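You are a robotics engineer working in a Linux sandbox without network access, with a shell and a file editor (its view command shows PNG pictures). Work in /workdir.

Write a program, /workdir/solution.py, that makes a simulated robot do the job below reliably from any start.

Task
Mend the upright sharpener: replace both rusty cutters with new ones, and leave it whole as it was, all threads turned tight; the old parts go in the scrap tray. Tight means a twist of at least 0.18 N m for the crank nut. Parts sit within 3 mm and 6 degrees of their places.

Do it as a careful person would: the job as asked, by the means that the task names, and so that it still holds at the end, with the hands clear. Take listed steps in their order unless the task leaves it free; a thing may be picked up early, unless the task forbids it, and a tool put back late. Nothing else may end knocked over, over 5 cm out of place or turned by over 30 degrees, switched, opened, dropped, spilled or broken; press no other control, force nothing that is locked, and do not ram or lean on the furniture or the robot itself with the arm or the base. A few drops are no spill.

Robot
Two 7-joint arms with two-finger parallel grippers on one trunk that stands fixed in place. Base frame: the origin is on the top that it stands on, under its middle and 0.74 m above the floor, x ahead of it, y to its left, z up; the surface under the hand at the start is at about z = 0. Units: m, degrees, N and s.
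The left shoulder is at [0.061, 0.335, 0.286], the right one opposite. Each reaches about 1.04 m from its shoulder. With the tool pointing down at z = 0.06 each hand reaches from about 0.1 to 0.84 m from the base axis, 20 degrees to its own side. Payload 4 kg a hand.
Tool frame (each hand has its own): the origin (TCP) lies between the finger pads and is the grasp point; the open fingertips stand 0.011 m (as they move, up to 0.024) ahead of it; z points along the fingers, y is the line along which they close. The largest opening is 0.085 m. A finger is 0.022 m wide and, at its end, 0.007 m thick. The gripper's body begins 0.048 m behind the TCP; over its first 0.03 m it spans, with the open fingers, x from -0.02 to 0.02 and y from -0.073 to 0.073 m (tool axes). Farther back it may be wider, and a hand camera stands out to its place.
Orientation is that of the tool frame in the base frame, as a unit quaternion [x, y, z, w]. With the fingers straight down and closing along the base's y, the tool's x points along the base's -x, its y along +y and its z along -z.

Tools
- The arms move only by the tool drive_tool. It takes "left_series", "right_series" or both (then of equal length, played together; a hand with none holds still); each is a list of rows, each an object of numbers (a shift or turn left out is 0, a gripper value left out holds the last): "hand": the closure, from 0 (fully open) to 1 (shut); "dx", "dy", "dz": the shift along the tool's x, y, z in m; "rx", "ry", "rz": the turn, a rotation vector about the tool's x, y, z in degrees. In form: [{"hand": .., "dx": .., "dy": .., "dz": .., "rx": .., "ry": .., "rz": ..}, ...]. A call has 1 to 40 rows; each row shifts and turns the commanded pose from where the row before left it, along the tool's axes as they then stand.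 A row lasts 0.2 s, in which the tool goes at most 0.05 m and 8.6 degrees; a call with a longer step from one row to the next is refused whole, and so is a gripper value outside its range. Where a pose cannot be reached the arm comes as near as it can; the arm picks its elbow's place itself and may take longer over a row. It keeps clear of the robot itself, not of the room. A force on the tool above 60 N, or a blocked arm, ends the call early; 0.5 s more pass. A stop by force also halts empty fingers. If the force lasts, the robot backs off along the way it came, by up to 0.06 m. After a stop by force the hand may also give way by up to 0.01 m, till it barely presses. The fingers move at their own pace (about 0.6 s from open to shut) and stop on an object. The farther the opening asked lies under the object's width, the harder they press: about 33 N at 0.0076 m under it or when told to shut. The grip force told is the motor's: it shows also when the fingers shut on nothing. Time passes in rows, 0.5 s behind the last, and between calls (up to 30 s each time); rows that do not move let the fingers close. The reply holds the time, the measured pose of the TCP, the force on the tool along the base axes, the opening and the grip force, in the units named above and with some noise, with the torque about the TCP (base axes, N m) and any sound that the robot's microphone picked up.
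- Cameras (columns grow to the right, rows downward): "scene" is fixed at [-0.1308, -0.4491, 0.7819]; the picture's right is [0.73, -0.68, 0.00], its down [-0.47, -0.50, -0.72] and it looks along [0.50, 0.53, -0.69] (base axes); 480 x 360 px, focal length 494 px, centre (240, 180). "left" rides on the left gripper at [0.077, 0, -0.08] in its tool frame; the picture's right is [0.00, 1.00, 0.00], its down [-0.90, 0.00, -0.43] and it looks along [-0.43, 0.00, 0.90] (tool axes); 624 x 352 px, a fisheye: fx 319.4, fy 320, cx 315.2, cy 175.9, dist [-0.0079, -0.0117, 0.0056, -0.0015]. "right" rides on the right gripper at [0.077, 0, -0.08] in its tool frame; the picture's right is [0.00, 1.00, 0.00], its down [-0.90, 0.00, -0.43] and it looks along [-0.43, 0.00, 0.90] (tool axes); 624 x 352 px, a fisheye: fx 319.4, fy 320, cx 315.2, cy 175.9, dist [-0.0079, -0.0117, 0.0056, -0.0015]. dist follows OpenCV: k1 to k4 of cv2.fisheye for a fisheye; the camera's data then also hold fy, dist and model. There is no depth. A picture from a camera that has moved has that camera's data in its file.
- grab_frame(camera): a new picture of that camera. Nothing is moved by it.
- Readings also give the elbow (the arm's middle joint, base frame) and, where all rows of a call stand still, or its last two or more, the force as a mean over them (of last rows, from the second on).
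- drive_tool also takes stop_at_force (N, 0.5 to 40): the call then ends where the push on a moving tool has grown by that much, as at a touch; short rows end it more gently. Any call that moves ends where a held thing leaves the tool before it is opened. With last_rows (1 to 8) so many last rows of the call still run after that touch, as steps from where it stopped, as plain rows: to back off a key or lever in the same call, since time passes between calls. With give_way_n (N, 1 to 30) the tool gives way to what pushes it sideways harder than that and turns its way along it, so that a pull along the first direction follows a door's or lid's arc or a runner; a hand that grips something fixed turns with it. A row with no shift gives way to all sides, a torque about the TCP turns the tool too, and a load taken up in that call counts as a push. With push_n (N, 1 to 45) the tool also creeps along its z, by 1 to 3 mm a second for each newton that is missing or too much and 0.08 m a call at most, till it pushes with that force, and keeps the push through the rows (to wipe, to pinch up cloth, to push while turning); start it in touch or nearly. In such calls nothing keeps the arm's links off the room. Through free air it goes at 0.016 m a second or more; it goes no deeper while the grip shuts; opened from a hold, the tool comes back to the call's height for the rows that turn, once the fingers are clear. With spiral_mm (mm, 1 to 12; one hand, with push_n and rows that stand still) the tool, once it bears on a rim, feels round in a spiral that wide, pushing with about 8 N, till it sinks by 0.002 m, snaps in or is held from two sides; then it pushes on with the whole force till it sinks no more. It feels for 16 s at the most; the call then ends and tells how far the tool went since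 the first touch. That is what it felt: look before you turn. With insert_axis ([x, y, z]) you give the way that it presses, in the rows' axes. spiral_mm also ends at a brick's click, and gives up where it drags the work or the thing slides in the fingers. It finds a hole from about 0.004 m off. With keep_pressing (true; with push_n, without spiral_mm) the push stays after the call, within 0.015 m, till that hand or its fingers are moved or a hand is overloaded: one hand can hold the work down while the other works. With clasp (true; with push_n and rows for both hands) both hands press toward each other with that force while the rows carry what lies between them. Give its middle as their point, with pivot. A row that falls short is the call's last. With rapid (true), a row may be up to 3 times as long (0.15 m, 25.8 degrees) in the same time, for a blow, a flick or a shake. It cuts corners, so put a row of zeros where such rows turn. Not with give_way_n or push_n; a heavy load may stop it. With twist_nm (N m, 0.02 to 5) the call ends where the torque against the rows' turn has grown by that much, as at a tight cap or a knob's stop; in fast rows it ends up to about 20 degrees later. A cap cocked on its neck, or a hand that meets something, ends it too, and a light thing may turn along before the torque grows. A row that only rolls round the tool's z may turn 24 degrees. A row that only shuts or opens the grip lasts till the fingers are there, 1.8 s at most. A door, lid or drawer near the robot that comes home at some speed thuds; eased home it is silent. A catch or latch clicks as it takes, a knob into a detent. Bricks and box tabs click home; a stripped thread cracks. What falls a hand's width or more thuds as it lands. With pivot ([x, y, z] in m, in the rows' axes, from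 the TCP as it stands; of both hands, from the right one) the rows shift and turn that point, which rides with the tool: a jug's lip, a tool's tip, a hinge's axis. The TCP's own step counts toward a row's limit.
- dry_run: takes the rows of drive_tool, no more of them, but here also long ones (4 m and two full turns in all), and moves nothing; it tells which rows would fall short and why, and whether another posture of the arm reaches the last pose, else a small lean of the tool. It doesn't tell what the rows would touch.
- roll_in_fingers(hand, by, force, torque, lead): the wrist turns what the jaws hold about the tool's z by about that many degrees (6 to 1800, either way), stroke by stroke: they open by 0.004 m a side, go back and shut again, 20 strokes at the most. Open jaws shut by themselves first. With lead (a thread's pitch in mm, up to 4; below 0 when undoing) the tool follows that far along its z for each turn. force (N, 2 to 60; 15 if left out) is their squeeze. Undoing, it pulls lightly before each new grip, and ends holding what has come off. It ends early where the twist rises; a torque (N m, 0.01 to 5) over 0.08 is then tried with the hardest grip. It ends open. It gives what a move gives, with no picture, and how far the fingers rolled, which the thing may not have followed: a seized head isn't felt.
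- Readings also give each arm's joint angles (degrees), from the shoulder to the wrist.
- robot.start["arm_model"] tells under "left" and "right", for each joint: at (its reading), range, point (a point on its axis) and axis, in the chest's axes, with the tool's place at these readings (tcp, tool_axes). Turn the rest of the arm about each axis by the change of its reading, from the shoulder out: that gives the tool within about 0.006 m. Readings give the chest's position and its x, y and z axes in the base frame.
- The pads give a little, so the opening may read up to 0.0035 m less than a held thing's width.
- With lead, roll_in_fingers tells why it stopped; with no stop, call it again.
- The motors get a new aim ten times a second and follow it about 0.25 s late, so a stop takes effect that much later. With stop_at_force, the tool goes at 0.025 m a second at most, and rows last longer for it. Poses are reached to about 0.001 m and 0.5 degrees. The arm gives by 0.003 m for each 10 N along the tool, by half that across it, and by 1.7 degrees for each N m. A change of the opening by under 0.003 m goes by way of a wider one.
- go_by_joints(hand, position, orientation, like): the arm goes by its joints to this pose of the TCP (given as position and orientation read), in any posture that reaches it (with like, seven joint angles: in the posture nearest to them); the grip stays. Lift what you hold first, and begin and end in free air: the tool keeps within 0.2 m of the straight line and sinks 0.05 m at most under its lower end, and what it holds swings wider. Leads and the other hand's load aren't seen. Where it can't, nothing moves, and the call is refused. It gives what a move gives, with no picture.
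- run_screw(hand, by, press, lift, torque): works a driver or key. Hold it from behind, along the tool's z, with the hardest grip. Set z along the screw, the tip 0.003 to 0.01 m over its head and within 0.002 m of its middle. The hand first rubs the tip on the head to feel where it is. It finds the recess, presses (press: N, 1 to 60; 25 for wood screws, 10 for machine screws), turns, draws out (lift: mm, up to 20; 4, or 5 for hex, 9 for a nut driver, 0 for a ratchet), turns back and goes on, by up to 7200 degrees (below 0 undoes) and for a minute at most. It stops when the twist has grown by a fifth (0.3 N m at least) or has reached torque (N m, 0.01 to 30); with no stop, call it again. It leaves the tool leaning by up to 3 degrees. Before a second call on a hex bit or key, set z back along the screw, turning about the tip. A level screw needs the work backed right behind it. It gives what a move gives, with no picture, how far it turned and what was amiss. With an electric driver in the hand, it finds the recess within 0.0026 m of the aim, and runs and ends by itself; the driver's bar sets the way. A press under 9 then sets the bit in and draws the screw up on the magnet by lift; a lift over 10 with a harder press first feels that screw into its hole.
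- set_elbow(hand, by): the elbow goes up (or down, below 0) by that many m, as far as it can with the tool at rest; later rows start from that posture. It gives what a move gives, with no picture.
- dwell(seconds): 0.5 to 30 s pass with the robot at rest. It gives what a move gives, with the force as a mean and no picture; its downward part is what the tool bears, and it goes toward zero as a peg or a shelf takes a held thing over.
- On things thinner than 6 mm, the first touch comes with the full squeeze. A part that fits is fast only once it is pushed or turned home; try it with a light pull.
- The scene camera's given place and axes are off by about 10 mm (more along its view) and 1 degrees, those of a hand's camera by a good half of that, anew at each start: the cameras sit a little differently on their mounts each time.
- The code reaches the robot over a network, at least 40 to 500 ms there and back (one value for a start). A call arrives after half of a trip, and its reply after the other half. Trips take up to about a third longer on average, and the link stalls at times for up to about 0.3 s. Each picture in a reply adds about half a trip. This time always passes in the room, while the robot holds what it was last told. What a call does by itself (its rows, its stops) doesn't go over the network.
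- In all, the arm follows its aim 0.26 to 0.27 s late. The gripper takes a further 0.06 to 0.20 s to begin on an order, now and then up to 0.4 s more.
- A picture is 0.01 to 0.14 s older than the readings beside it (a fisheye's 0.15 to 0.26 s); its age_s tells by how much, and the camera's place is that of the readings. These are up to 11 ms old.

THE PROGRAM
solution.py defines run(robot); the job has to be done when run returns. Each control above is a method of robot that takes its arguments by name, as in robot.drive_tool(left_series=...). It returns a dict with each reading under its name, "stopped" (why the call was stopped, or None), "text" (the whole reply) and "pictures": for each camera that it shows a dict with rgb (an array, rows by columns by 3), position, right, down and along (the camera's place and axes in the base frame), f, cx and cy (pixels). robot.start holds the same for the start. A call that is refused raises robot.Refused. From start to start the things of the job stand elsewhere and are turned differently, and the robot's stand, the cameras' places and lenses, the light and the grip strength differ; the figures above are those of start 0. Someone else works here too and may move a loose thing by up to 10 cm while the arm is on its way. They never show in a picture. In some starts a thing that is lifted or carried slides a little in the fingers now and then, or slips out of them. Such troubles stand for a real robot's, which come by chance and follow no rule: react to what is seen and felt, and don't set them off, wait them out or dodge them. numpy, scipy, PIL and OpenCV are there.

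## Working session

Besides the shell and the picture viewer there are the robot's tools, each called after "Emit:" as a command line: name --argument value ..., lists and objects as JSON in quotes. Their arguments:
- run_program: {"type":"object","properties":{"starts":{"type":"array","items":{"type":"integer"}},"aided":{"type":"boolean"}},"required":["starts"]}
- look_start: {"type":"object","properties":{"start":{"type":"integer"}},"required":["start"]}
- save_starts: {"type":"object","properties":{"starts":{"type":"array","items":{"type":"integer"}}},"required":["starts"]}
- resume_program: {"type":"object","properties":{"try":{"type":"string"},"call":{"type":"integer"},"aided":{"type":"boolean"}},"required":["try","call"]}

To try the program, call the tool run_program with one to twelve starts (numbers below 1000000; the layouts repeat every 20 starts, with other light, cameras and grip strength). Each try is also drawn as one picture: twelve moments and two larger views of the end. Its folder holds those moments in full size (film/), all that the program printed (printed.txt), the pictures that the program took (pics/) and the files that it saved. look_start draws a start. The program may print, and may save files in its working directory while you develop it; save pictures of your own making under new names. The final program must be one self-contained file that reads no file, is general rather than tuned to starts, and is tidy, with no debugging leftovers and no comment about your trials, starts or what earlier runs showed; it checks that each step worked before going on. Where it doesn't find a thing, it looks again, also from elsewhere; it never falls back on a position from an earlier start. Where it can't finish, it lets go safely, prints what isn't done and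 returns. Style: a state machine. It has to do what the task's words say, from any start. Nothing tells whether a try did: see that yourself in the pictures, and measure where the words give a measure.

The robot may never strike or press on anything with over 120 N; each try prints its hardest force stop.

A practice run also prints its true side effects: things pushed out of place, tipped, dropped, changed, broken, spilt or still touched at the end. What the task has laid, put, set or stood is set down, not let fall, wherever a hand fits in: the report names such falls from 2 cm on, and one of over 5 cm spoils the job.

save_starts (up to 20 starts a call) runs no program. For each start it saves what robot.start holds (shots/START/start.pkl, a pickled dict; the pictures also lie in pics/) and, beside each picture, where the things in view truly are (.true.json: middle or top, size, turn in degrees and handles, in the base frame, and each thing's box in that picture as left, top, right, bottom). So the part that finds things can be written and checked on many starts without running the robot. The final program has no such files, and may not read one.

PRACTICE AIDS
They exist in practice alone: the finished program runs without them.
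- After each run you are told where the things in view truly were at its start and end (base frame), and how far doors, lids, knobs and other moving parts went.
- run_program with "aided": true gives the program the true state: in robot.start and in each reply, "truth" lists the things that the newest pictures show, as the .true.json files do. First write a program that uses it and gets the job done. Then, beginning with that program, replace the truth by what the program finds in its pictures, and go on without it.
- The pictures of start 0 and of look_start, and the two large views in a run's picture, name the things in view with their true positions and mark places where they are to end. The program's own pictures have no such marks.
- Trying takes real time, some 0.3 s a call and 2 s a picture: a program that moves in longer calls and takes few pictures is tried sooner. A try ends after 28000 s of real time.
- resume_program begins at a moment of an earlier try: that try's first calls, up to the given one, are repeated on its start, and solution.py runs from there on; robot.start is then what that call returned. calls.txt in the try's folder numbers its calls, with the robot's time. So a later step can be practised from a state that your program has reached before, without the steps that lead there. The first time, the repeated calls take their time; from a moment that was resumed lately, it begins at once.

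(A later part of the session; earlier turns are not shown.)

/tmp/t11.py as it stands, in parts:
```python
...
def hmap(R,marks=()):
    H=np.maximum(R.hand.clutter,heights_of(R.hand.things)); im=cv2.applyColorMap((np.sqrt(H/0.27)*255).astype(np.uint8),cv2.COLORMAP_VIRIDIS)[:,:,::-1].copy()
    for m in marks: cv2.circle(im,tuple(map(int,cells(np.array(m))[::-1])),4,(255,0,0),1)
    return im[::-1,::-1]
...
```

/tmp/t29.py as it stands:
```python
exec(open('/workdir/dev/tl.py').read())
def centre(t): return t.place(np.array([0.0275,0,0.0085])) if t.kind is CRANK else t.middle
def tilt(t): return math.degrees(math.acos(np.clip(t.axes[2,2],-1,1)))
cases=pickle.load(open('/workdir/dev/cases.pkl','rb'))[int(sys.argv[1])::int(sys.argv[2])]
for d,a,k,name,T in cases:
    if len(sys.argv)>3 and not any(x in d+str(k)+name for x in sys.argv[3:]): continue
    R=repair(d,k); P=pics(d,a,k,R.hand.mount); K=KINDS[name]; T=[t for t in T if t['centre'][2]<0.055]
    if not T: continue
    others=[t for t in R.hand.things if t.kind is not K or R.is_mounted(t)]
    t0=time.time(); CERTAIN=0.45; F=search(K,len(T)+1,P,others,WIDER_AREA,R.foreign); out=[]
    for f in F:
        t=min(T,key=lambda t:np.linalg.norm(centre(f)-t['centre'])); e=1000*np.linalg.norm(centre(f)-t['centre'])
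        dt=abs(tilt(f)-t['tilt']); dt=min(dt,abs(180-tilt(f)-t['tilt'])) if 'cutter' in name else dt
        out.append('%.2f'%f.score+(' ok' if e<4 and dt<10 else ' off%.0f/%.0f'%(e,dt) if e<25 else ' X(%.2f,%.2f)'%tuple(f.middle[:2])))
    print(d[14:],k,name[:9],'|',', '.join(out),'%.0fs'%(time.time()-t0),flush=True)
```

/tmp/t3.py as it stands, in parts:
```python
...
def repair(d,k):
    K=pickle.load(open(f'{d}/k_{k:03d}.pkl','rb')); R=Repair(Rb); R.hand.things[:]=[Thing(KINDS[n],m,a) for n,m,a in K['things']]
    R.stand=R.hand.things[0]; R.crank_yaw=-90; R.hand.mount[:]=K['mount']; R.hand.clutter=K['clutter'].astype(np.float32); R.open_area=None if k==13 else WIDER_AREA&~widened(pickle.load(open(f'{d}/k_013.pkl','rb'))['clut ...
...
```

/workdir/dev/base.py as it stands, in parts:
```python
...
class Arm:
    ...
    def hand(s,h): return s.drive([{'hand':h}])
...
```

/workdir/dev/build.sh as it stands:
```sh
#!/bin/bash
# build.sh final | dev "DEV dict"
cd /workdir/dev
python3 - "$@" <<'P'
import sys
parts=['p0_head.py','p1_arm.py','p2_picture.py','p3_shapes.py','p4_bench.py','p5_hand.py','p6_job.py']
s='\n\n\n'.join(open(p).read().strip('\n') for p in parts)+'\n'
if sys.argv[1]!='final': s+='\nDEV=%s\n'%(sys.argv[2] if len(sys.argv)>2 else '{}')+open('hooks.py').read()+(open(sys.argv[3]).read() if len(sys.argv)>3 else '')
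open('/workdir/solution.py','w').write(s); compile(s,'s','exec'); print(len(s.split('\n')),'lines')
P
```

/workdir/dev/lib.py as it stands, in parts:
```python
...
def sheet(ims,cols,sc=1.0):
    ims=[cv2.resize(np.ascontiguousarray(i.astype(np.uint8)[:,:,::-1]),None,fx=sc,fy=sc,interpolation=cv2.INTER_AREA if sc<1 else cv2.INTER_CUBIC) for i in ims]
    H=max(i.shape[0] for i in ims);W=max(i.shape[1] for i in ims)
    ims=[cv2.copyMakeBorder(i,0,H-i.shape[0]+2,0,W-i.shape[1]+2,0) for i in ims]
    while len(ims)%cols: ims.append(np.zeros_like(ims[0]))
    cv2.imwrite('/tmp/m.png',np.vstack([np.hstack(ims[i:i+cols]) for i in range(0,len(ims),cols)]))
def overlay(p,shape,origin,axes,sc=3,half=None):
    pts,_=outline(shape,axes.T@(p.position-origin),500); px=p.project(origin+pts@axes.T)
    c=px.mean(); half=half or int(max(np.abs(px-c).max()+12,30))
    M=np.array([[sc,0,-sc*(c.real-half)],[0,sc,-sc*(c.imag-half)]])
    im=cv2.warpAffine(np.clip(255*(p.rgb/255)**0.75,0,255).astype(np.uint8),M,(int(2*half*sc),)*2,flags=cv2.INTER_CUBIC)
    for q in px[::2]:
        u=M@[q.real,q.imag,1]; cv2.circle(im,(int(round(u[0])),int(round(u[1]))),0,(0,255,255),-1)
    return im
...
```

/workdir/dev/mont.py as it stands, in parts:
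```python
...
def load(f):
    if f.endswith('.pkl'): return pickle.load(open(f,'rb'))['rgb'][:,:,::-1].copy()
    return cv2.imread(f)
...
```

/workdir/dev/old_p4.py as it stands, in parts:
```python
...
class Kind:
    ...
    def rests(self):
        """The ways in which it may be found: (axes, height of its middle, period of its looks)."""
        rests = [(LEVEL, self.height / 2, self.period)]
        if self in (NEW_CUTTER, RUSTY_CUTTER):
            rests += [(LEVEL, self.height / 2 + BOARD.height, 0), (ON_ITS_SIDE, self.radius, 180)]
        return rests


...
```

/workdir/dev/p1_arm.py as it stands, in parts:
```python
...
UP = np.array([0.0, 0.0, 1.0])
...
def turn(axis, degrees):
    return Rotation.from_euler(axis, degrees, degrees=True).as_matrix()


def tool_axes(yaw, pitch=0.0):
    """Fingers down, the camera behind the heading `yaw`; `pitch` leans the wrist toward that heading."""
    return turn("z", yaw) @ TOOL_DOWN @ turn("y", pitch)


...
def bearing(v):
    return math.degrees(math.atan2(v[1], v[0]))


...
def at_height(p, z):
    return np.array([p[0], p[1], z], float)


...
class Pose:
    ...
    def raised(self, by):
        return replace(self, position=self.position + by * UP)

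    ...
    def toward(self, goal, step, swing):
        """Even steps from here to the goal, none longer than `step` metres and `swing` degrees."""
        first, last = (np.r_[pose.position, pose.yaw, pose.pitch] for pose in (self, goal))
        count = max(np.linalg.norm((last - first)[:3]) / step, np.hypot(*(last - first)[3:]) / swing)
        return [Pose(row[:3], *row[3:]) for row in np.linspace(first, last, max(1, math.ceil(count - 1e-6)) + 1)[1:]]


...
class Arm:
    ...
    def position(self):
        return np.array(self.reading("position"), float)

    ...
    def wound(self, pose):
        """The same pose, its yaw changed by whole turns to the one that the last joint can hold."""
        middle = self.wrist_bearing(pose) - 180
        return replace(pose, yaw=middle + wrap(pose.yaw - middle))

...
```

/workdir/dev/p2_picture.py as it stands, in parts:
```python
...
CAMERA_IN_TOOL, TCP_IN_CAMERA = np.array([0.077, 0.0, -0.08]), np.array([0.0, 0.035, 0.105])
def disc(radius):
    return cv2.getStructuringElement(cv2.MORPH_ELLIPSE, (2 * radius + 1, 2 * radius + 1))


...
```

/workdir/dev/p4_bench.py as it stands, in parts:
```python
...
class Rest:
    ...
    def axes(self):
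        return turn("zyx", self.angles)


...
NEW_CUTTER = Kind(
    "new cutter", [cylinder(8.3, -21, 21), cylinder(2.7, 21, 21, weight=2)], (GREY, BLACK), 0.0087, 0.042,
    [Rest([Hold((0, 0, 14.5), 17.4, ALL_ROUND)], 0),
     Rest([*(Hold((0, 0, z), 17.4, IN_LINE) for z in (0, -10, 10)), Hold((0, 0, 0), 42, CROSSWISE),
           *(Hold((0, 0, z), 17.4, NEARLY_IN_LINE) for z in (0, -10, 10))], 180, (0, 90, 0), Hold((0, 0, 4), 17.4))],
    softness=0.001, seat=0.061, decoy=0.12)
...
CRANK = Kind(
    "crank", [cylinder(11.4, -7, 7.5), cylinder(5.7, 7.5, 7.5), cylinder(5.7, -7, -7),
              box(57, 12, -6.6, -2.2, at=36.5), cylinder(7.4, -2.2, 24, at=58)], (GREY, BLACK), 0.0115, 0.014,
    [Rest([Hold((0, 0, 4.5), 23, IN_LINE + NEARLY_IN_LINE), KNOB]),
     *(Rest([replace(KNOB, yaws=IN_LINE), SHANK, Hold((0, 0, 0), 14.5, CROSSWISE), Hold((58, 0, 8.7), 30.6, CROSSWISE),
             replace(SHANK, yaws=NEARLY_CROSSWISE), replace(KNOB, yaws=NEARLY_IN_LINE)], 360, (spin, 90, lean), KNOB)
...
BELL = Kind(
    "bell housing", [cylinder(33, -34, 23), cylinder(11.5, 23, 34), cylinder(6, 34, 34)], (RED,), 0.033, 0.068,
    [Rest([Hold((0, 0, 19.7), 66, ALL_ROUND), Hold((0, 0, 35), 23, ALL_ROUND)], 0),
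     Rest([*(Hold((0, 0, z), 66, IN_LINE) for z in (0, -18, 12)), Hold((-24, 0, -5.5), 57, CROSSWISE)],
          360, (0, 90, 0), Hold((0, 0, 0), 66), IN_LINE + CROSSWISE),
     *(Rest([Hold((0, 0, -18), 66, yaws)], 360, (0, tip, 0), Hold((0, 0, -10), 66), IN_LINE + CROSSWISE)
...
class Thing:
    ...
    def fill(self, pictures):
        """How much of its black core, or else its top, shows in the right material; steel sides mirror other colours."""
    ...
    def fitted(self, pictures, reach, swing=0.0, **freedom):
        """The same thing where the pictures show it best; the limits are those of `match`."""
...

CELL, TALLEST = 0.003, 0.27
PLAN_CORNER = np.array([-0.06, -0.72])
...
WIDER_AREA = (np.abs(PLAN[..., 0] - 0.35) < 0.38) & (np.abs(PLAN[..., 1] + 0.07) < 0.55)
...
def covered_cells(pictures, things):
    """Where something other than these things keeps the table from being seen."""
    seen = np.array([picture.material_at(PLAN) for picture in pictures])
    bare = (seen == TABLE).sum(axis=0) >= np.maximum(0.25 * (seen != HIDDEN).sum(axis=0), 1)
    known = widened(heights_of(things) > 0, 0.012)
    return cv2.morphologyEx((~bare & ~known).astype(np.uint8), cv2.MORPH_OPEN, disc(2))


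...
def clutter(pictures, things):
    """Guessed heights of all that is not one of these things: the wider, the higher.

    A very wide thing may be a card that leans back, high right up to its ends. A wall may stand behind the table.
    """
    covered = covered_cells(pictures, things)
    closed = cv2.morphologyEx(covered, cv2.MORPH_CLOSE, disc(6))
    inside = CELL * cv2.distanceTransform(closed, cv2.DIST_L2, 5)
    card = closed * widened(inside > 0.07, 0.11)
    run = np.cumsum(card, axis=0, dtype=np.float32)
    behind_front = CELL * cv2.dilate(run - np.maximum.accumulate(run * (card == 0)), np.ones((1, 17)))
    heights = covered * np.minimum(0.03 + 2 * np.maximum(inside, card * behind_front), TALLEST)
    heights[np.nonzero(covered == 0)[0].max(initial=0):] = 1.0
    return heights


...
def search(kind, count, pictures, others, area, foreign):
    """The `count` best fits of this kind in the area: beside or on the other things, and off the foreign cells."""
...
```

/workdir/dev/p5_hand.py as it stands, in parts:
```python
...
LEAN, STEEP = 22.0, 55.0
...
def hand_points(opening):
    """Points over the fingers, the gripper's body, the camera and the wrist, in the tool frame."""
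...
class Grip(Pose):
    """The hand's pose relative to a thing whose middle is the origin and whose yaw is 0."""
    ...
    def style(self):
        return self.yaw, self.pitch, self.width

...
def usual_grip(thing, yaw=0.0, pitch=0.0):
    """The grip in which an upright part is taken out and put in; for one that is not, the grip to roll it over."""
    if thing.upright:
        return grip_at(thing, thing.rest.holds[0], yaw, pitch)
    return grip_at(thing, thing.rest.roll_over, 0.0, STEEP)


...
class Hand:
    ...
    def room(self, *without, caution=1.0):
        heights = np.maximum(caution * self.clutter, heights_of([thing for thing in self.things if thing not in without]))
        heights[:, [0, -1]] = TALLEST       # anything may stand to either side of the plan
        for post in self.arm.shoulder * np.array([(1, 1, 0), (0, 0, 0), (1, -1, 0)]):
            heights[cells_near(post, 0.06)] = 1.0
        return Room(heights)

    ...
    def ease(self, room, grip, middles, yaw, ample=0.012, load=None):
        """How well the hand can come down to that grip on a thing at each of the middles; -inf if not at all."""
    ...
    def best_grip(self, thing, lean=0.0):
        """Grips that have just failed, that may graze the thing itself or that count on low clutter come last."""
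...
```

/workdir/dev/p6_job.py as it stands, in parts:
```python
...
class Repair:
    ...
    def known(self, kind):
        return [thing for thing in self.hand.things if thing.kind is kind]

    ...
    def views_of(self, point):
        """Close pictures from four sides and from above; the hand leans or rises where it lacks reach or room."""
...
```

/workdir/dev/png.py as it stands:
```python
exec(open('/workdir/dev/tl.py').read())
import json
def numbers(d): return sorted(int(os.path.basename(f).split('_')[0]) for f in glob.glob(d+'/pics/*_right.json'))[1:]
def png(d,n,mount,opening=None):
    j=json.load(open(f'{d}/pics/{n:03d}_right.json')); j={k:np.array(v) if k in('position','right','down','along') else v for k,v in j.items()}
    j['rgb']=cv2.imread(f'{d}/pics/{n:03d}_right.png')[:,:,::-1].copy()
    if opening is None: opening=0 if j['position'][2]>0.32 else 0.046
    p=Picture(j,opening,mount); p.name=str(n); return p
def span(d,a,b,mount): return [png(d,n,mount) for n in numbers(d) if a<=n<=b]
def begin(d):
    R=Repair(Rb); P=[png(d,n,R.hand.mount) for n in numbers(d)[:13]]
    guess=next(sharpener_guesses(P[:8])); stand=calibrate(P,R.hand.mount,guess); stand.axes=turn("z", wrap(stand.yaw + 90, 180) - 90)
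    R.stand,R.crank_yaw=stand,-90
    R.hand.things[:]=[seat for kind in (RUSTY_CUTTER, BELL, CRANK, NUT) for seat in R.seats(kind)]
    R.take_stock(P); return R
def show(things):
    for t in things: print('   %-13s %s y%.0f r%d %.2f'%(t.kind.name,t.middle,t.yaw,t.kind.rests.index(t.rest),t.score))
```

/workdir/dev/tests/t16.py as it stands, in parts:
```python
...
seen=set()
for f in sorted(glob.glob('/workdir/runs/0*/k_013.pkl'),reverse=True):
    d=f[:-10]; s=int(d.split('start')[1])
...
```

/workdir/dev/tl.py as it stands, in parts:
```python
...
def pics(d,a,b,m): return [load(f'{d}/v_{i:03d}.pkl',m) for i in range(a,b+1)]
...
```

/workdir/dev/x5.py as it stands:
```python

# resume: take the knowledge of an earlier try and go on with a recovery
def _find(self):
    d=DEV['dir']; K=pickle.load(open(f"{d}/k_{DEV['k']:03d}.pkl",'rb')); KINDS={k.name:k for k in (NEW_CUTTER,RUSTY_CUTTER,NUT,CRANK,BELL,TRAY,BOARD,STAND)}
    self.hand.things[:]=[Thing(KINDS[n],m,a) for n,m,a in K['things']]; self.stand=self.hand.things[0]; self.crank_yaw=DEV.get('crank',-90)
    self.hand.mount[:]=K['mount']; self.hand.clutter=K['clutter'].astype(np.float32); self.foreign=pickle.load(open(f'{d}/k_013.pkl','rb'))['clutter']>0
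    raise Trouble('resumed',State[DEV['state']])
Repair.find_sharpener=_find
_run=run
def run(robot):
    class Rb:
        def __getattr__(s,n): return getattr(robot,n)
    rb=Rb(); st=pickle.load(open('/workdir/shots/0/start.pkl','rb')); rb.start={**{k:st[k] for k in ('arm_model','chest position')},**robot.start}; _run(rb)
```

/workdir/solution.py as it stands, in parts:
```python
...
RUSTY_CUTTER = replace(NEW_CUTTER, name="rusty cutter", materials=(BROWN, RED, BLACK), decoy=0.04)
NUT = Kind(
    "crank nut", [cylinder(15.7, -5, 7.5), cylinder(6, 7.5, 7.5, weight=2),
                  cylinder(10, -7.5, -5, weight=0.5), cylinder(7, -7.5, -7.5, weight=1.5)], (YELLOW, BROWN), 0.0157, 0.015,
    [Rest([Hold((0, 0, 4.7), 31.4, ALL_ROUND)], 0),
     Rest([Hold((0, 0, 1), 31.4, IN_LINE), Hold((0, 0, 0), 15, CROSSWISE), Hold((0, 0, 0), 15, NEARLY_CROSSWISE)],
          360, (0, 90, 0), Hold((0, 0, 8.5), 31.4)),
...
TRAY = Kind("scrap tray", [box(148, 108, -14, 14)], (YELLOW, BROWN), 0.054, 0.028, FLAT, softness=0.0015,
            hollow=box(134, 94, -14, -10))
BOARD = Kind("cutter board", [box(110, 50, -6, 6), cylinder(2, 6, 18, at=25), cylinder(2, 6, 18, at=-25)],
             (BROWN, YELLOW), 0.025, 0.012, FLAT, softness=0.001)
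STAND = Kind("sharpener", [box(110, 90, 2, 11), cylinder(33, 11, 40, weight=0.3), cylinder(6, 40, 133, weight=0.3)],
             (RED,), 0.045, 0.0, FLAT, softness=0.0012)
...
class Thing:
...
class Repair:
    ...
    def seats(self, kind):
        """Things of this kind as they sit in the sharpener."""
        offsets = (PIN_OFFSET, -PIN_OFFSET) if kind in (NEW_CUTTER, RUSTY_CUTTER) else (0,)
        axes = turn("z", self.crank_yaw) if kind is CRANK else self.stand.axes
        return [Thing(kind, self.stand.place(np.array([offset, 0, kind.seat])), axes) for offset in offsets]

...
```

```bash
cd /workdir/dev; cat > /tmp/t43.py <<'E'
exec(open('png.py').read())
D=sorted(glob.glob('../runs/033_*')+glob.glob('../runs/034_*'),key=lambda d:int(d[-3:])%20); ims=[]
def old(covered):
    inside = CELL * cv2.distanceTransform(cv2.morphologyEx(covered, cv2.MORPH_CLOSE, disc(6)), cv2.DIST_L2, 5)
    heights = covered * np.minimum(0.03 + 2 * inside, TALLEST); heights[np.nonzero(covered == 0)[0].max(initial=0):] = 1.0; return heights
def plans(R):
    out=[]; point=at_height(R.stand.middle,0); room=R.hand.room()
    stances = [Grip(0.175 * UP, bearing(point - R.arm.shoulder) - turned, 0, 0.029) for turned in (70, 150, 230, 310)]
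    stances.append(Grip(0.27 * UP - tool_axes(-50, 15) @ CAMERA_IN_TOOL, -50, 15, 0.029))
    for stance in stances:
        out.append(next((i for i,(higher, lean) in enumerate(itertools.product((0, 0.12), (0, -LEAN, LEAN))) if R.hand.ease(room, replace(stance.raised(higher), pitch=stance.pitch + lean), point, 0)[0] > 3),None))
    for t in R.known(NEW_CUTTER):
        R.hand.tried_grips=[]; out.append(R.hand.best_grip(t).style[:2])
        if not t.upright: out.append(round(R.hand.ease(R.hand.room(t), usual_grip(t), t.middle, t.yaw)[0],1))
    return out
for d in D:
    R=repair(d,13); K=pickle.load(open(d+'/k_013.pkl','rb')); R.hand.clutter=np.minimum(R.hand.clutter,1)
    new=plans(R); keep=R.hand.clutter; R.hand.clutter=np.minimum(keep,.27); im=hmap(R).copy(); cv2.putText(im,d[-3:],(2,260),0,.6,(255,255,255)); ims.append(im)
    R.hand.clutter=old(K['covered']); o=plans(R); print(d[-3:],'same' if o==new else ('OLD',o),new)
sheet(ims[:20],4,0.75)
E
python3 /tmp/t43.py
```

```text
220 same [0, 0, 0, 0, 0, (-30, 0), (-30, 0)]
221 same [0, 0, 0, 0, 0, (120, 0), (180, 0), np.float64(-inf)]
222 same [0, 0, 0, 0, 0, (-90, 0), (0, -22.0), np.float64(-inf)]
242 same [0, 0, 0, 0, 0, (-90, 0), (0, -22.0), np.float64(-inf)]
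223 same [0, 0, 0, 0, 0, (105, 0), (-45, 0)]
224 same [0, 0, 0, 0, 0, (-15, 0), (120, 0)]
225 same [0, 0, 0, 0, 0, (-15, 0), (-30, 0)]
226 same [0, 0, 0, 0, 0, (-15, 0), (-15, 0)]
227 same [0, 0, 0, 0, 0, (0, 0), (-45, 0)]
228 same [0, 0, 0, 0, 0, (90, -22.0), (135, 0)]
248 same [0, 0, 0, 0, 0, (90, -22.0), (135, 0)]
229 same [0, 0, 0, 0, 0, (0, 0), (180, 0), np.float64(-inf)]
210 same [0, 0, 0, 0, 0, (-90, 0), (-90, 0)]
211 same [0, 0, 0, 0, 0, (-30, 0), (-15, 0)]
212 same [0, 0, 0, 0, 0, (-60, 0), (-60, 0)]
213 same [0, 0, 0, 0, 0, (-15, 0), (-90, 22.0)]
214 same [0, 0, 0, 0, 0, (180, 0), np.float64(-inf), (-30, 0)]
215 same [0, 0, 0, 0, 0, (-15, 0), (-15, 0)]
216 same [0, 0, 0, 0, 0, (-30, 0), (-15, 0)]
217 same [0, 0, 0, 0, 0, (-30, 0), (180, 0), np.float64(-inf)]
218 same [0, 0, 0, 0, 0, (-15, 0), (-30, 0)]
219 same [0, 0, 0, 0, 0, (-90, 0), (-30, 0)]
```

View /tmp/m.png

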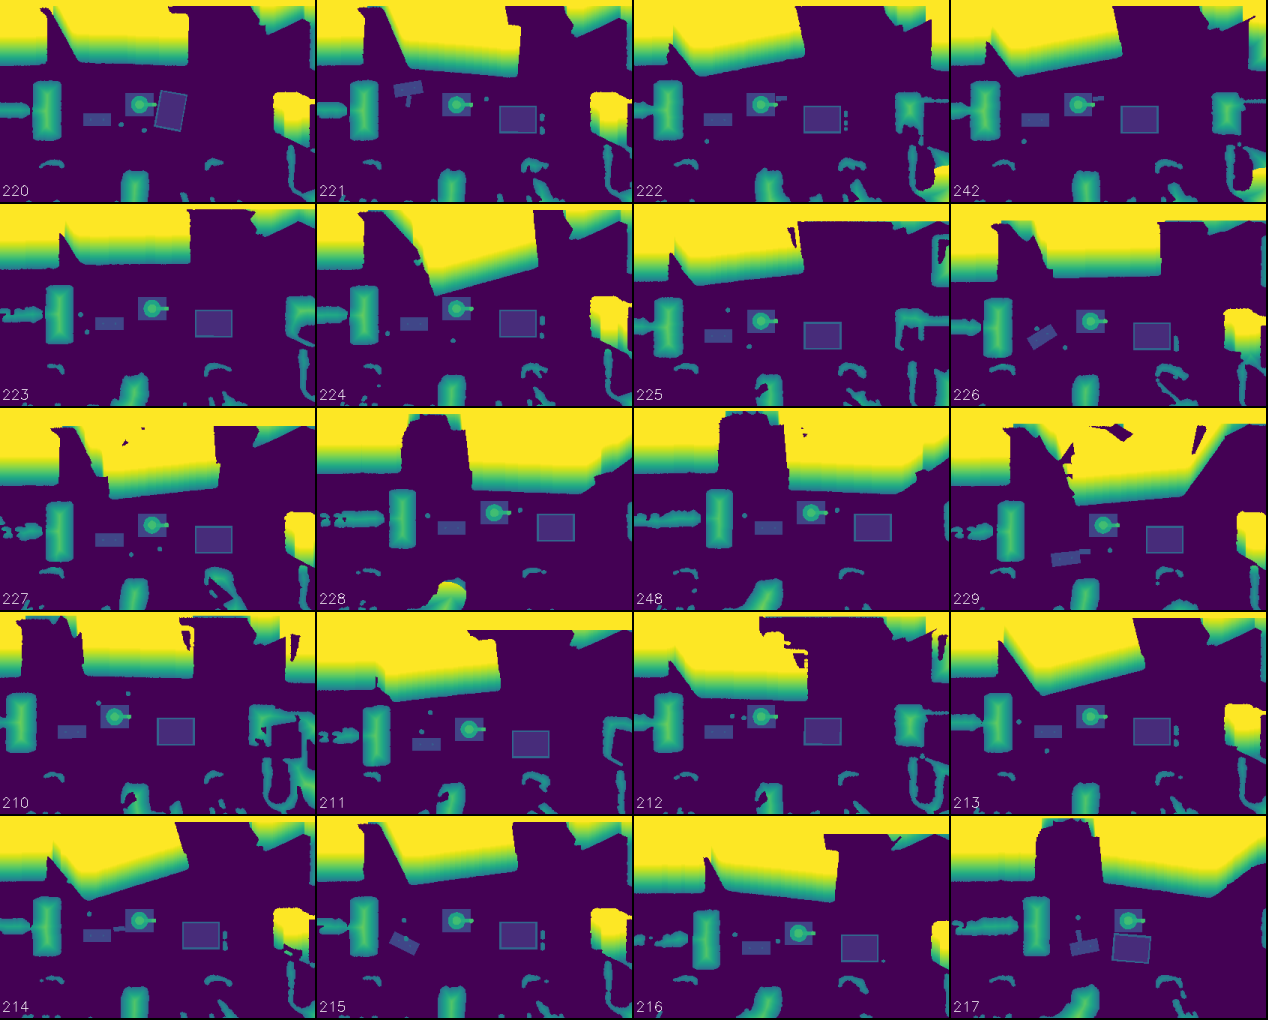

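```bash
cd /workdir/dev; sed -i 's/widened(inside > 0.07, 0.11)/widened(inside > 0.09, 0.14)/' p4_bench.py; cat > /tmp/t44.py <<'E'
exec(open('png.py').read())
d='../runs/034_start229'
def old(covered):
    inside = CELL * cv2.distanceTransform(cv2.morphologyEx(covered, cv2.MORPH_CLOSE, disc(6)), cv2.DIST_L2, 5)
    heights = covered * np.minimum(0.03 + 2 * inside, TALLEST); heights[np.nonzero(covered == 0)[0].max(initial=0):] = 1.0; return heights
R=repair(d,13); P=span(d,615,659,R.hand.mount)
u,v=np.meshgrid(np.linspace(-.21,.21,85),np.linspace(0,1,60)); card=np.c_[u.ravel(),-.0965+.135*v.ravel(),.265*v.ravel()]@turn('z',-84).T+[.475,-.164,0]
from scipy.spatial import cKDTree; T=cKDTree(card)
for name,H in (('old',old(covered_cells(P,R.hand.things))),('new',clutter(P,R.hand.things))):
    R.hand.clutter=H; R.arm.aim=R.arm.wound(Pose(np.array([.3,-.1,.18]),-50,15))
    def go(*W,**k):
        pts=hand_points(.046); g=9
        for w in W:
            for p in R.arm.aim.toward(w,.01,4): g=min(g,T.query(p.position+pts@p.axes.T)[0].min())
            R.arm.aim=w
        print(name,w.position,round(w.yaw),w.pitch,'zmax %.2f least gap %.0f mm'%(max(w.position[2] for w in W),1000*g))
    R.hand.go=go; R.hand.look=lambda:None
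    R.views_of(np.array([.459,.134,0]))
ims=[]
for d in sorted(glob.glob('../runs/033_*')+glob.glob('../runs/034_*'),key=lambda d:int(d[-3:])%20):
    R=repair(d,13); K=pickle.load(open(d+'/k_013.pkl','rb')); covered_cells=lambda *a:K['covered']; K['clutter']=clutter(0,0); pickle.dump(K,open(d+'/k_013.pkl','wb')); R.hand.clutter=np.minimum(K['clutter'],.27); ims.append(hmap(R))
sheet(ims,6,0.45)
E
python3 /tmp/t44.py; python3 /tmp/t29.py 0 2 crank bell > /tmp/o0.txt & python3 /tmp/t29.py 1 2 crank bell > /tmp/o1.txt; wait; cat /tmp/o0.txt /tmp/o1.txt | grep -v "crank nut" | sort
```

```text
old [0.459 0.134 0.175] -21 0 zmax 0.17 least gap 17 mm
old [0.459 0.134 0.175] -101 0 zmax 0.17 least gap 23 mm
old [0.459 0.134 0.175] -181 0 zmax 0.17 least gap 13 mm
old [0.459 0.134 0.175] -261 0 zmax 0.17 least gap 2 mm
old [0.4935 0.0929 0.1728] -50 15 zmax 0.17 least gap 0 mm
new [ 0.3  -0.1   0.24] -50 15 zmax 0.24 least gap 97 mm
new [0.459 0.134 0.175] -21 -22.0 zmax 0.23 least gap 34 mm
new [0.459 0.134 0.175] -101 0 zmax 0.17 least gap 40 mm
new [0.459 0.134 0.295] -181 0 zmax 0.29 least gap 45 mm
new [0.459 0.134 0.295] -261 0 zmax 0.29 least gap 52 mm
new [0.4935 0.0929 0.2928] -50 15 zmax 0.29 least gap 8 mm
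Still running in the background as job /tmp/bash_jobs.1000/2ebe0c309bd9 (pid 3487).
```

View /tmp/m.png

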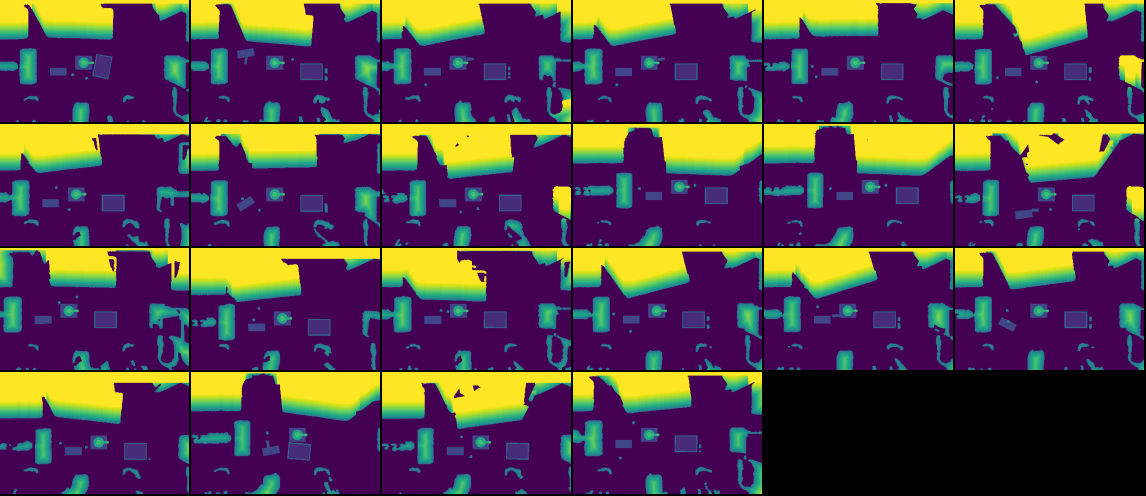

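```bash
sleep 240; cat /tmp/o0.txt /tmp/o1.txt | sort; ls /tmp/bash_jobs.1000/2ebe0c309bd9; ls -t /tmp/*.txt | head
```

```text
021_start11 26 crank nut | 0.71 ok, 0.18 X(0.18,-0.25) 25s
021_start11 39 crank | 0.38 ok, 0.17 X(0.37,-0.17) 47s
021_start18 27 crank | 0.34 ok, 0.16 X(0.13,0.15) 45s
021_start18 61 bell hous | 0.57 ok, 0.05 X(0.66,-0.05) 32s
021_start18 76 bell hous | 0.55 ok, 0.01 X(0.29,-0.18) 39s
021_start19 28 bell hous | 0.54 off12/1, 0.01 X(0.34,-0.03) 15s
024_start14 28 bell hous | 0.63 ok, 0.02 X(0.34,0.04) 33s
024_start17 26 crank nut | 0.56 off2/180, 0.17 X(0.19,-0.12) 30s
024_start8 87 crank | 0.35 ok, 0.12 X(0.12,-0.18) 59s
024_start9 27 crank | 0.31 ok, 0.18 off24/1 47s
027_start17 26 crank nut | 0.57 off1/180, 0.16 X(0.25,-0.25) 27s
027_start17 72 bell hous | 0.39 ok, 0.01 X(0.35,-0.10) 32s
027_start8 27 crank | 0.52 ok, 0.18 off21/0 51s
027_start8 98 crank nut | 0.61 ok, 0.11 X(0.24,-0.35) 21s
027_start9 27 crank | 0.38 ok, 0.24 X(0.34,-0.19) 50s
027_start9 45 bell hous | 0.55 ok, 0.05 X(0.64,0.20) 33s
028_start1 28 bell hous | 0.44 off4/90, 0.08 X(0.06,0.13) 15s
028_start11 26 crank nut | 0.29 ok, 0.12 X(0.26,-0.38) 28s
028_start11 44 crank | 0.31 ok, 0.11 X(0.17,0.02) 52s
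028_start17 120 crank nut | 0.20 X(0.22,0.07), 0.14 X(0.19,-0.13) 34s
028_start17 26 crank nut | 0.70 ok, 0.17 X(0.20,-0.12) 32s
028_start17 46 crank nut | 0.65 ok, 0.19 X(0.20,-0.12) 27s
028_start17 66 crank nut | 0.44 ok, 0.14 X(0.20,-0.12) 28s
028_start17 92 crank nut | 0.64 ok, 0.17 X(0.19,-0.12) 25s
028_start3 106 crank nut | 0.59 off1/180, 0.18 X(0.23,-0.25) 21s
028_start3 146 crank nut | 0.58 ok, 0.12 X(0.30,-0.37) 26s
028_start3 166 crank nut | 0.66 ok, 0.10 X(0.23,-0.26) 19s
028_start3 186 crank nut | 0.57 off1/180, 0.18 X(0.23,-0.25) 24s
028_start3 206 crank nut | 0.52 off1/180, 0.15 X(0.24,-0.25) 25s
028_start3 26 crank nut | 0.62 off1/180, 0.17 X(0.23,-0.25) 30s
028_start3 46 crank nut | 0.62 off1/180, 0.12 X(0.24,-0.25) 28s
028_start3 86 crank nut | 0.59 ok, 0.19 X(0.23,-0.25) 31s
028_start5 104 bell hous | 0.51 ok, 0.01 X(0.29,-0.03) 27s
028_start5 54 bell hous | 0.60 ok, 0.03 X(0.30,0.01) 33s
028_start5 74 bell hous | 0.48 ok, 0.01 X(0.29,-0.03) 36s
028_start8 27 crank | 0.38 ok, 0.25 X(0.26,-0.29) 55s
029_start13 26 crank nut | 0.63 ok, 0.14 X(0.31,-0.33) 24s
029_start13 46 crank nut | 0.37 off4/20, 0.14 X(0.31,-0.33) 23s
029_start13 66 crank nut | 0.65 ok, 0.15 X(0.31,-0.33) 23s
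029_start13 93 crank nut | 0.67 ok, 0.14 X(0.31,-0.21) 26s
029_start16 27 crank | 0.32 ok, 0.12 off8/48 23s
029_start3 26 crank nut | 0.51 off1/180, 0.10 X(0.26,0.10) 20s
029_start3 52 crank nut | 0.60 ok, 0.19 X(0.23,-0.25) 10s
029_start3 72 crank nut | 0.55 off1/180, 0.19 X(0.23,-0.25) 23s
029_start3 92 crank nut | 0.42 off1/180, 0.11 X(0.27,0.09) 10s
029_start4 26 crank nut | 0.63 ok, 0.10 X(0.23,-0.21) 25s
029_start7 28 bell hous | 0.59 off12/180, 0.01 X(0.27,-0.01) 12s
029_start8 27 crank | 0.25 ok, 0.13 X(0.07,0.02) 17s
pid
rc
stderr
stdout
waiter
/tmp/o0.txt
/tmp/o1.txt
```

```bash
cd /workdir/dev; sed -i 's/CELL, TALLEST = 0.003, 0.27/CELL, TALLEST = 0.003, 0.28/' p4_bench.py
sed "s#exec(open('/workdir/dev/tl.py').read())#exec(open('/workdir/dev/tl.py').read().replace(\"exec(open('/workdir/dev/lib.py').read())\",open('/workdir/dev/lib.py').read().replace('/workdir/dev/','/workdir/dev/old/src_final_1/')))#" /tmp/t29.py > /tmp/t29old.py
python3 /tmp/t29old.py 0 1 start1928bell start128bell start728bell &
cat > /tmp/t45.py <<'E'
exec(open('/workdir/dev/tl.py').read())
for d,a,k,name,T in pickle.load(open('/workdir/dev/cases.pkl','rb')):
    if any(x in d+str(k)+name for x in ('start1928bell','start128bell','start728bell')):
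        R=repair(d,k); P=pics(d,a,k,R.hand.mount); print(d,a,k,T); show(search(BELL,1,P,[t for t in R.hand.things if t.kind is not BELL],WIDER_AREA,R.foreign))
E
python3 /tmp/t45.py; wait
```

```text
/workdir/runs/021_start19 16 28 [{'name': 'bell housing', 'centre': [0.699, -0.334, 0.032], 'size': [0.066, 0.066, 0.068], 'yaw': -149.0, 'tilt': 90, 'foot_top_z': [-0.006, 0.071]}]
021_start19 28 bell hous | 0.54 off12/1, 0.01 X(0.34,-0.03) 7s
028_start1 28 bell hous | 0.44 off4/90, 0.08 X(0.06,0.13) 8s
029_start7 28 bell hous | 0.59 off12/180, 0.01 X(0.27,-0.01) 13sTraceback (most recent call last):
  File "/tmp/t45.py", line 4, in <module>
    R=repair(d,k); P=pics(d,a,k,R.hand.mount); print(d,a,k,T); show(search(BELL,1,P,[t for t in R.hand.things if t.kind is not BELL],WIDER_AREA,R.foreign))
                                                               ^^^^
NameError: name 'show' is not defined
```

```bash
cd /workdir/dev; sed -n 283,297p ../runs/034_start229/calls.txt; python3 - <<'E'
exec(open('png.py').read())
d='../runs/034_start229'; R=repair(d,13); K=pickle.load(open(d+'/k_013.pkl','rb'))
T=[t for t in R.hand.things if t.kind in (STAND,BELL,TRAY,BOARD)]+R.seats(NEW_CUTTER)+[Thing(RUSTY_CUTTER,np.array(p),np.eye(3)) for p in ((0.246,-0.358,0.025),(0.244,-0.272,0.025))]+[Thing(NUT,np.array([.2745,.07,.0075]),np.eye(3))]
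K['things']=[(t.kind.name,t.middle,t.axes) for t in T]; pickle.dump(K,open(d+'/k_900.pkl','wb'))
E
./build.sh dev "dict(save=1,dir='/workdir/runs/034_start229',k=900,state='FIT_CRANK')" x5.py; grep -l "resumed" ../runs/*/printed.txt | head -3; grep -n "DEV=" $(dirname $(grep -l "resumed" ../runs/*/printed.txt | head -1))/solution.py | cut -c1-300
```

```text
283 687.0 s grab_frame
284 691.9 s drive_tool
285 692.8 s drive_tool
286 693.0 s grab_frame
287 694.2 s drive_tool
288 696.5 s drive_tool
289 697.7 s drive_tool
290 699.2 s drive_tool
291 701.5 s drive_tool
292 702.6 s drive_tool
293 703.6 s drive_tool
294 706.0 s drive_tool
295 710.3 s go_by_joints
296 712.6 s drive_tool
297 713.5 s drive_tool
1878 lines
../runs/031_start108/printed.txt
1762:DEV=dict(save=1,dir='/workdir/runs/030_start108',k=47,state='FIT_CUTTERS',crank=-89)
```

Emit:
resume_program --try "034_start229" --call 295 --aided true

```text
start 229: the program ran to its end; ended at 1465 s after 341 calls; force stops 0; side effects: none; picture: runs/035_start229/film.png
truly, at the start (base frame, m): new cutter middle [0.18, -0.097, 0.021], turned 76.0 degrees; new cutter middle [0.173, 0.006, 0.009], turned 3.0 degrees; bell housing middle [0.28, -0.07, 0.068], turned -90.0 degrees; crank middle [0.28, -0.097, 0.118], turned -90.0 degrees; crank nut middle [0.28, -0.07, 0.123], turned -90.0 degrees; scrap tray top [0.22, -0.315, 0.004], turned -90.0 degrees; leaflet middle [0.475, -0.164, 0.133], turned -84.0 degrees; scrap tray middle [0.22, -0.315, 0.015], turned -90.0 degrees
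truly, at the end (base frame, m): new cutter middle [0.28, -0.088, 0.061], turned -19.0 degrees; new cutter middle [0.28, -0.053, 0.061], turned 28.0 degrees; bell housing middle [0.28, -0.07, 0.068], turned -90.0 degrees; crank middle [0.28, -0.097, 0.118], turned -91.0 degrees; crank nut middle [0.28, -0.07, 0.123], turned 3.0 degrees; rusty cutter middle [0.246, -0.358, 0.025], turned -180.0 degrees; rusty cutter middle [0.244, -0.272, 0.025], turned 15.0 degrees; scrap tray top [0.22, -0.315, 0.004], turned -90.0 degrees; leaflet middle [0.475, -0.164, 0.133], turned -84.0 degrees; scrap tray middle [0.22, -0.315, 0.015], turned -90.0 degrees; leaflet middle [0.539, 0.52, 0.133], turned -90.0 degrees; jumbo pencil middle [0.339, 0.74, 0.077], turned -40.0 degrees; jumbo pencil block middle [0.255, 0.74, 0.016], turned -90.0 degrees; ferrule middle [0.339, 0.317, 0.017], turned -90.0 degrees; ferrule middle [0.297, 0.317, 0.017], turned -90.0 degrees; ferrule middle [0.255, 0.317, 0.017], turned -90.0 degrees
Trouble while finding the sharpener: resumed
Trouble while fitting the crank: the crank is not seen where it was
Trouble while fitting the crank: the crank is not seen where it was
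The sharpener is mended.
clock 1465 real 1113 calls 341 troubles 3
```

```bash
cd /workdir/dev; ./build.sh final; grep -vE "^  #|^     (sharp|bell|scrap|cutter|new|rusty)|views_of|survey|rest_arm" ../runs/035_start229/log.txt | cut -c1-170 | head -90
```

```text
1805 lines
> recover
> let_go
> take_stock
  seat crank 0.00 [ 0.2798 -0.0704  0.109 ] y99.1
  stock 
     crank nut [0.2762 0.0718 0.0075] y0 r0 0.65 
     crank [0.3503 0.1422 0.0654] y-108 r4 0.40
> strays
> take_stock
  seat crank 0.00 [ 0.2798 -0.0704  0.109 ] y99.1
  stock 
     crank nut [0.2757 0.0712 0.0075] y0 r0 0.64 
     crank [0.3494 0.1409 0.0654] y-108 r4 0.39
> fit_crank
> mount crank [ 0.2798 -0.0704  0.109 ] y-90
> fetch crank [ 0.2798 -0.0704  0.109 ] y-90
> roll_over crank [0.3494 0.1409 0.0654] y-108 L
> close_in crank [0.3494 0.1409 0.0654] y-108 L
  fit crank 0.14 [0.3492 0.14   0.0654] y-109.6 shift [-0.2 -0.9] err [2.2 7. ] 72.0 90
! TROUBLE in close_in the crank is not seen where it was
! TROUBLE in roll_over the crank is not seen where it was
! TROUBLE in fetch the crank is not seen where it was
! TROUBLE in mount the crank is not seen where it was
! TROUBLE in fit_crank the crank is not seen where it was
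> recover
> let_go
> take_stock
  stock 
     crank nut [0.276  0.0717 0.0075] y0 r0 0.66 
     crank [0.3501 0.1421 0.0654] y-109 r4 0.42
> make_way
> fit_crank
> mount crank [ 0.2798 -0.0704  0.109 ] y-90
> fetch crank [ 0.2798 -0.0704  0.109 ] y-90
> roll_over crank [0.3501 0.1421 0.0654] y-109 L
> close_in crank [0.3501 0.1421 0.0654] y-109 L
  fit crank 0.07 [0.3491 0.1403 0.0654] y-107.3 shift [-1.  -1.8] err [2.1 7.3] 72.0 90
! TROUBLE in close_in the crank is not seen where it was
! TROUBLE in roll_over the crank is not seen where it was
! TROUBLE in fetch the crank is not seen where it was
! TROUBLE in mount the crank is not seen where it was
! TROUBLE in fit_crank the crank is not seen where it was
> recover
> let_go
> take_stock
  stock 
     crank nut [0.276  0.0717 0.0075] y0 r0 0.66 
     crank [0.3501 0.1424 0.0654] y-109 r4 0.41
> fit_crank
> mount crank [ 0.2798 -0.0704  0.109 ] y-90
> fetch crank [ 0.2798 -0.0704  0.109 ] y-90
> roll_over crank [0.3501 0.1424 0.0654] y-109 L
> close_in crank [0.3501 0.1424 0.0654] y-109 L
  fit crank 0.56 [0.3497 0.1409 0.0654] y-107.6 shift [-0.5 -1.5] err [2.7 7.8] 72.0 90
  fit crank 0.56 [0.3501 0.1407 0.0654] y-107.8 shift [ 0.5 -0.2] err [3.1 7.7] 72.0 90
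> grasp crank [0.3501 0.1407 0.0654] y-108 L
> hold crank [0.3501 0.1407 0.0654] y-108 L
  load Grip(position=array([-0.    ,  0.0007,  0.0148]), yaw=90, pitch=0, width=0.0145)
> park
> set_down crank [ 0.288  -0.504   0.0654] y75 L
> touch
< touch 0.0002
> release crank [ 0.288  -0.504   0.0654] y75 L
  fit crank 0.57 [ 0.2898 -0.5042  0.0654] y78.0 shift [ 1.8 -0.2] err [-2.2 -9.2] -105.0 90
> roll_over crank [ 0.2898 -0.5042  0.0654] y78 L
> close_in crank [ 0.2898 -0.5042  0.0654] y78 L
  fit crank 0.40 [ 0.2894 -0.5049  0.0654] y76.0 shift [-0.5 -0.8] err [-2.6 -9.9] -105.0 90
  fit crank 0.48 [ 0.2891 -0.5048  0.0654] y76.3 shift [-0.3  0.1] err [-2.9 -9.8] -105.0 90
> grasp crank [ 0.2891 -0.5048  0.0654] y76 L
> hold crank [ 0.2891 -0.5048  0.0654] y76 L
  load Grip(position=array([0.0193, 0.    , 0.0061]), yaw=0.0, pitch=55.0, width=0.023)
> park
> set_down crank [0.348 0.132 0.007] y-15
> touch
< touch -0.0003
> release crank [0.348 0.132 0.007] y-15
> pick crank [0.348 0.132 0.007] y-15
> close_in crank [0.348 0.132 0.007] y-15
  fit crank 0.48 [0.347  0.1302 0.007 ] y-16.5 shift [-1.  -1.8] err [-27.    6.2] -16.0 0
  fit crank 0.41 [0.3474 0.1308 0.007 ] y-16.8 shift [0.5 0.6] err [-26.6   6.8] -16.0 0
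> grasp crank [0.3474 0.1308 0.007 ] y-17
> hold crank [0.3474 0.1308 0.007 ] y-17
  load Grip(position=array([-0.0005, -0.    ,  0.0172]), yaw=0, pitch=0, width=0.023)
> touch
< touch 0.0002
> release crank [ 0.2798 -0.0704  0.109 ] y-90
> confirm
  seat crank 0.42 [ 0.2798 -0.0704  0.109 ] y-87.8
> fit_nut
> mount crank nut [ 0.2798 -0.0704  0.1235] y-90
```

```bash
cd /workdir/dev; grep -B1 -E "fit crank 0.(14|07)" ../runs/035_start229/log.txt | cut -c1-80; cat > /tmp/t46.py <<'E'
exec(open('png.py').read())
import re
d='../runs/035_start229'; L=open(d+'/log.txt').read(); m,_=pickle.load(open('/tmp/m229.pkl','rb'))
N=[int(x) for x in re.findall(r'picture (\d+)\n  fit crank',L)][:4]; ims=[]
t=Thing(CRANK,np.array([.3497,.1409,.0654]),turn('z',-108)@CRANK.rests[4].axes)
for n in N:
    P=pics(d,n,n,m); s=t.fitted(P,.012,12); print(n,'score %.2f fill %.2f'%(s.score,s.fill(P)),s.middle,round(s.yaw)); ims.append(cv2.resize(overlay(P[0],CRANK.shape,s.middle,s.axes),(260,260)))
sheet(ims,4)
E
python3 /tmp/t46.py
```

```text
  #64 picture 19
  fit crank 0.14 [0.3492 0.14   0.0654] y-109.6 shift [-0.2 -0.9] err [2.2 7. ] 
--
  #109 picture 33
  fit crank 0.07 [0.3491 0.1403 0.0654] y-107.3 shift [-1.  -1.8] err [2.1 7.3] 
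19 score 0.14 fill 0.35 [0.3493 0.14   0.0654] -111
33 score 0.07 fill 0.21 [0.3491 0.1403 0.0654] -108
47 score 0.56 fill 1.00 [0.3497 0.1408 0.0654] -108
48 score 0.55 fill 1.00 [0.3502 0.1408 0.0654] -108
```

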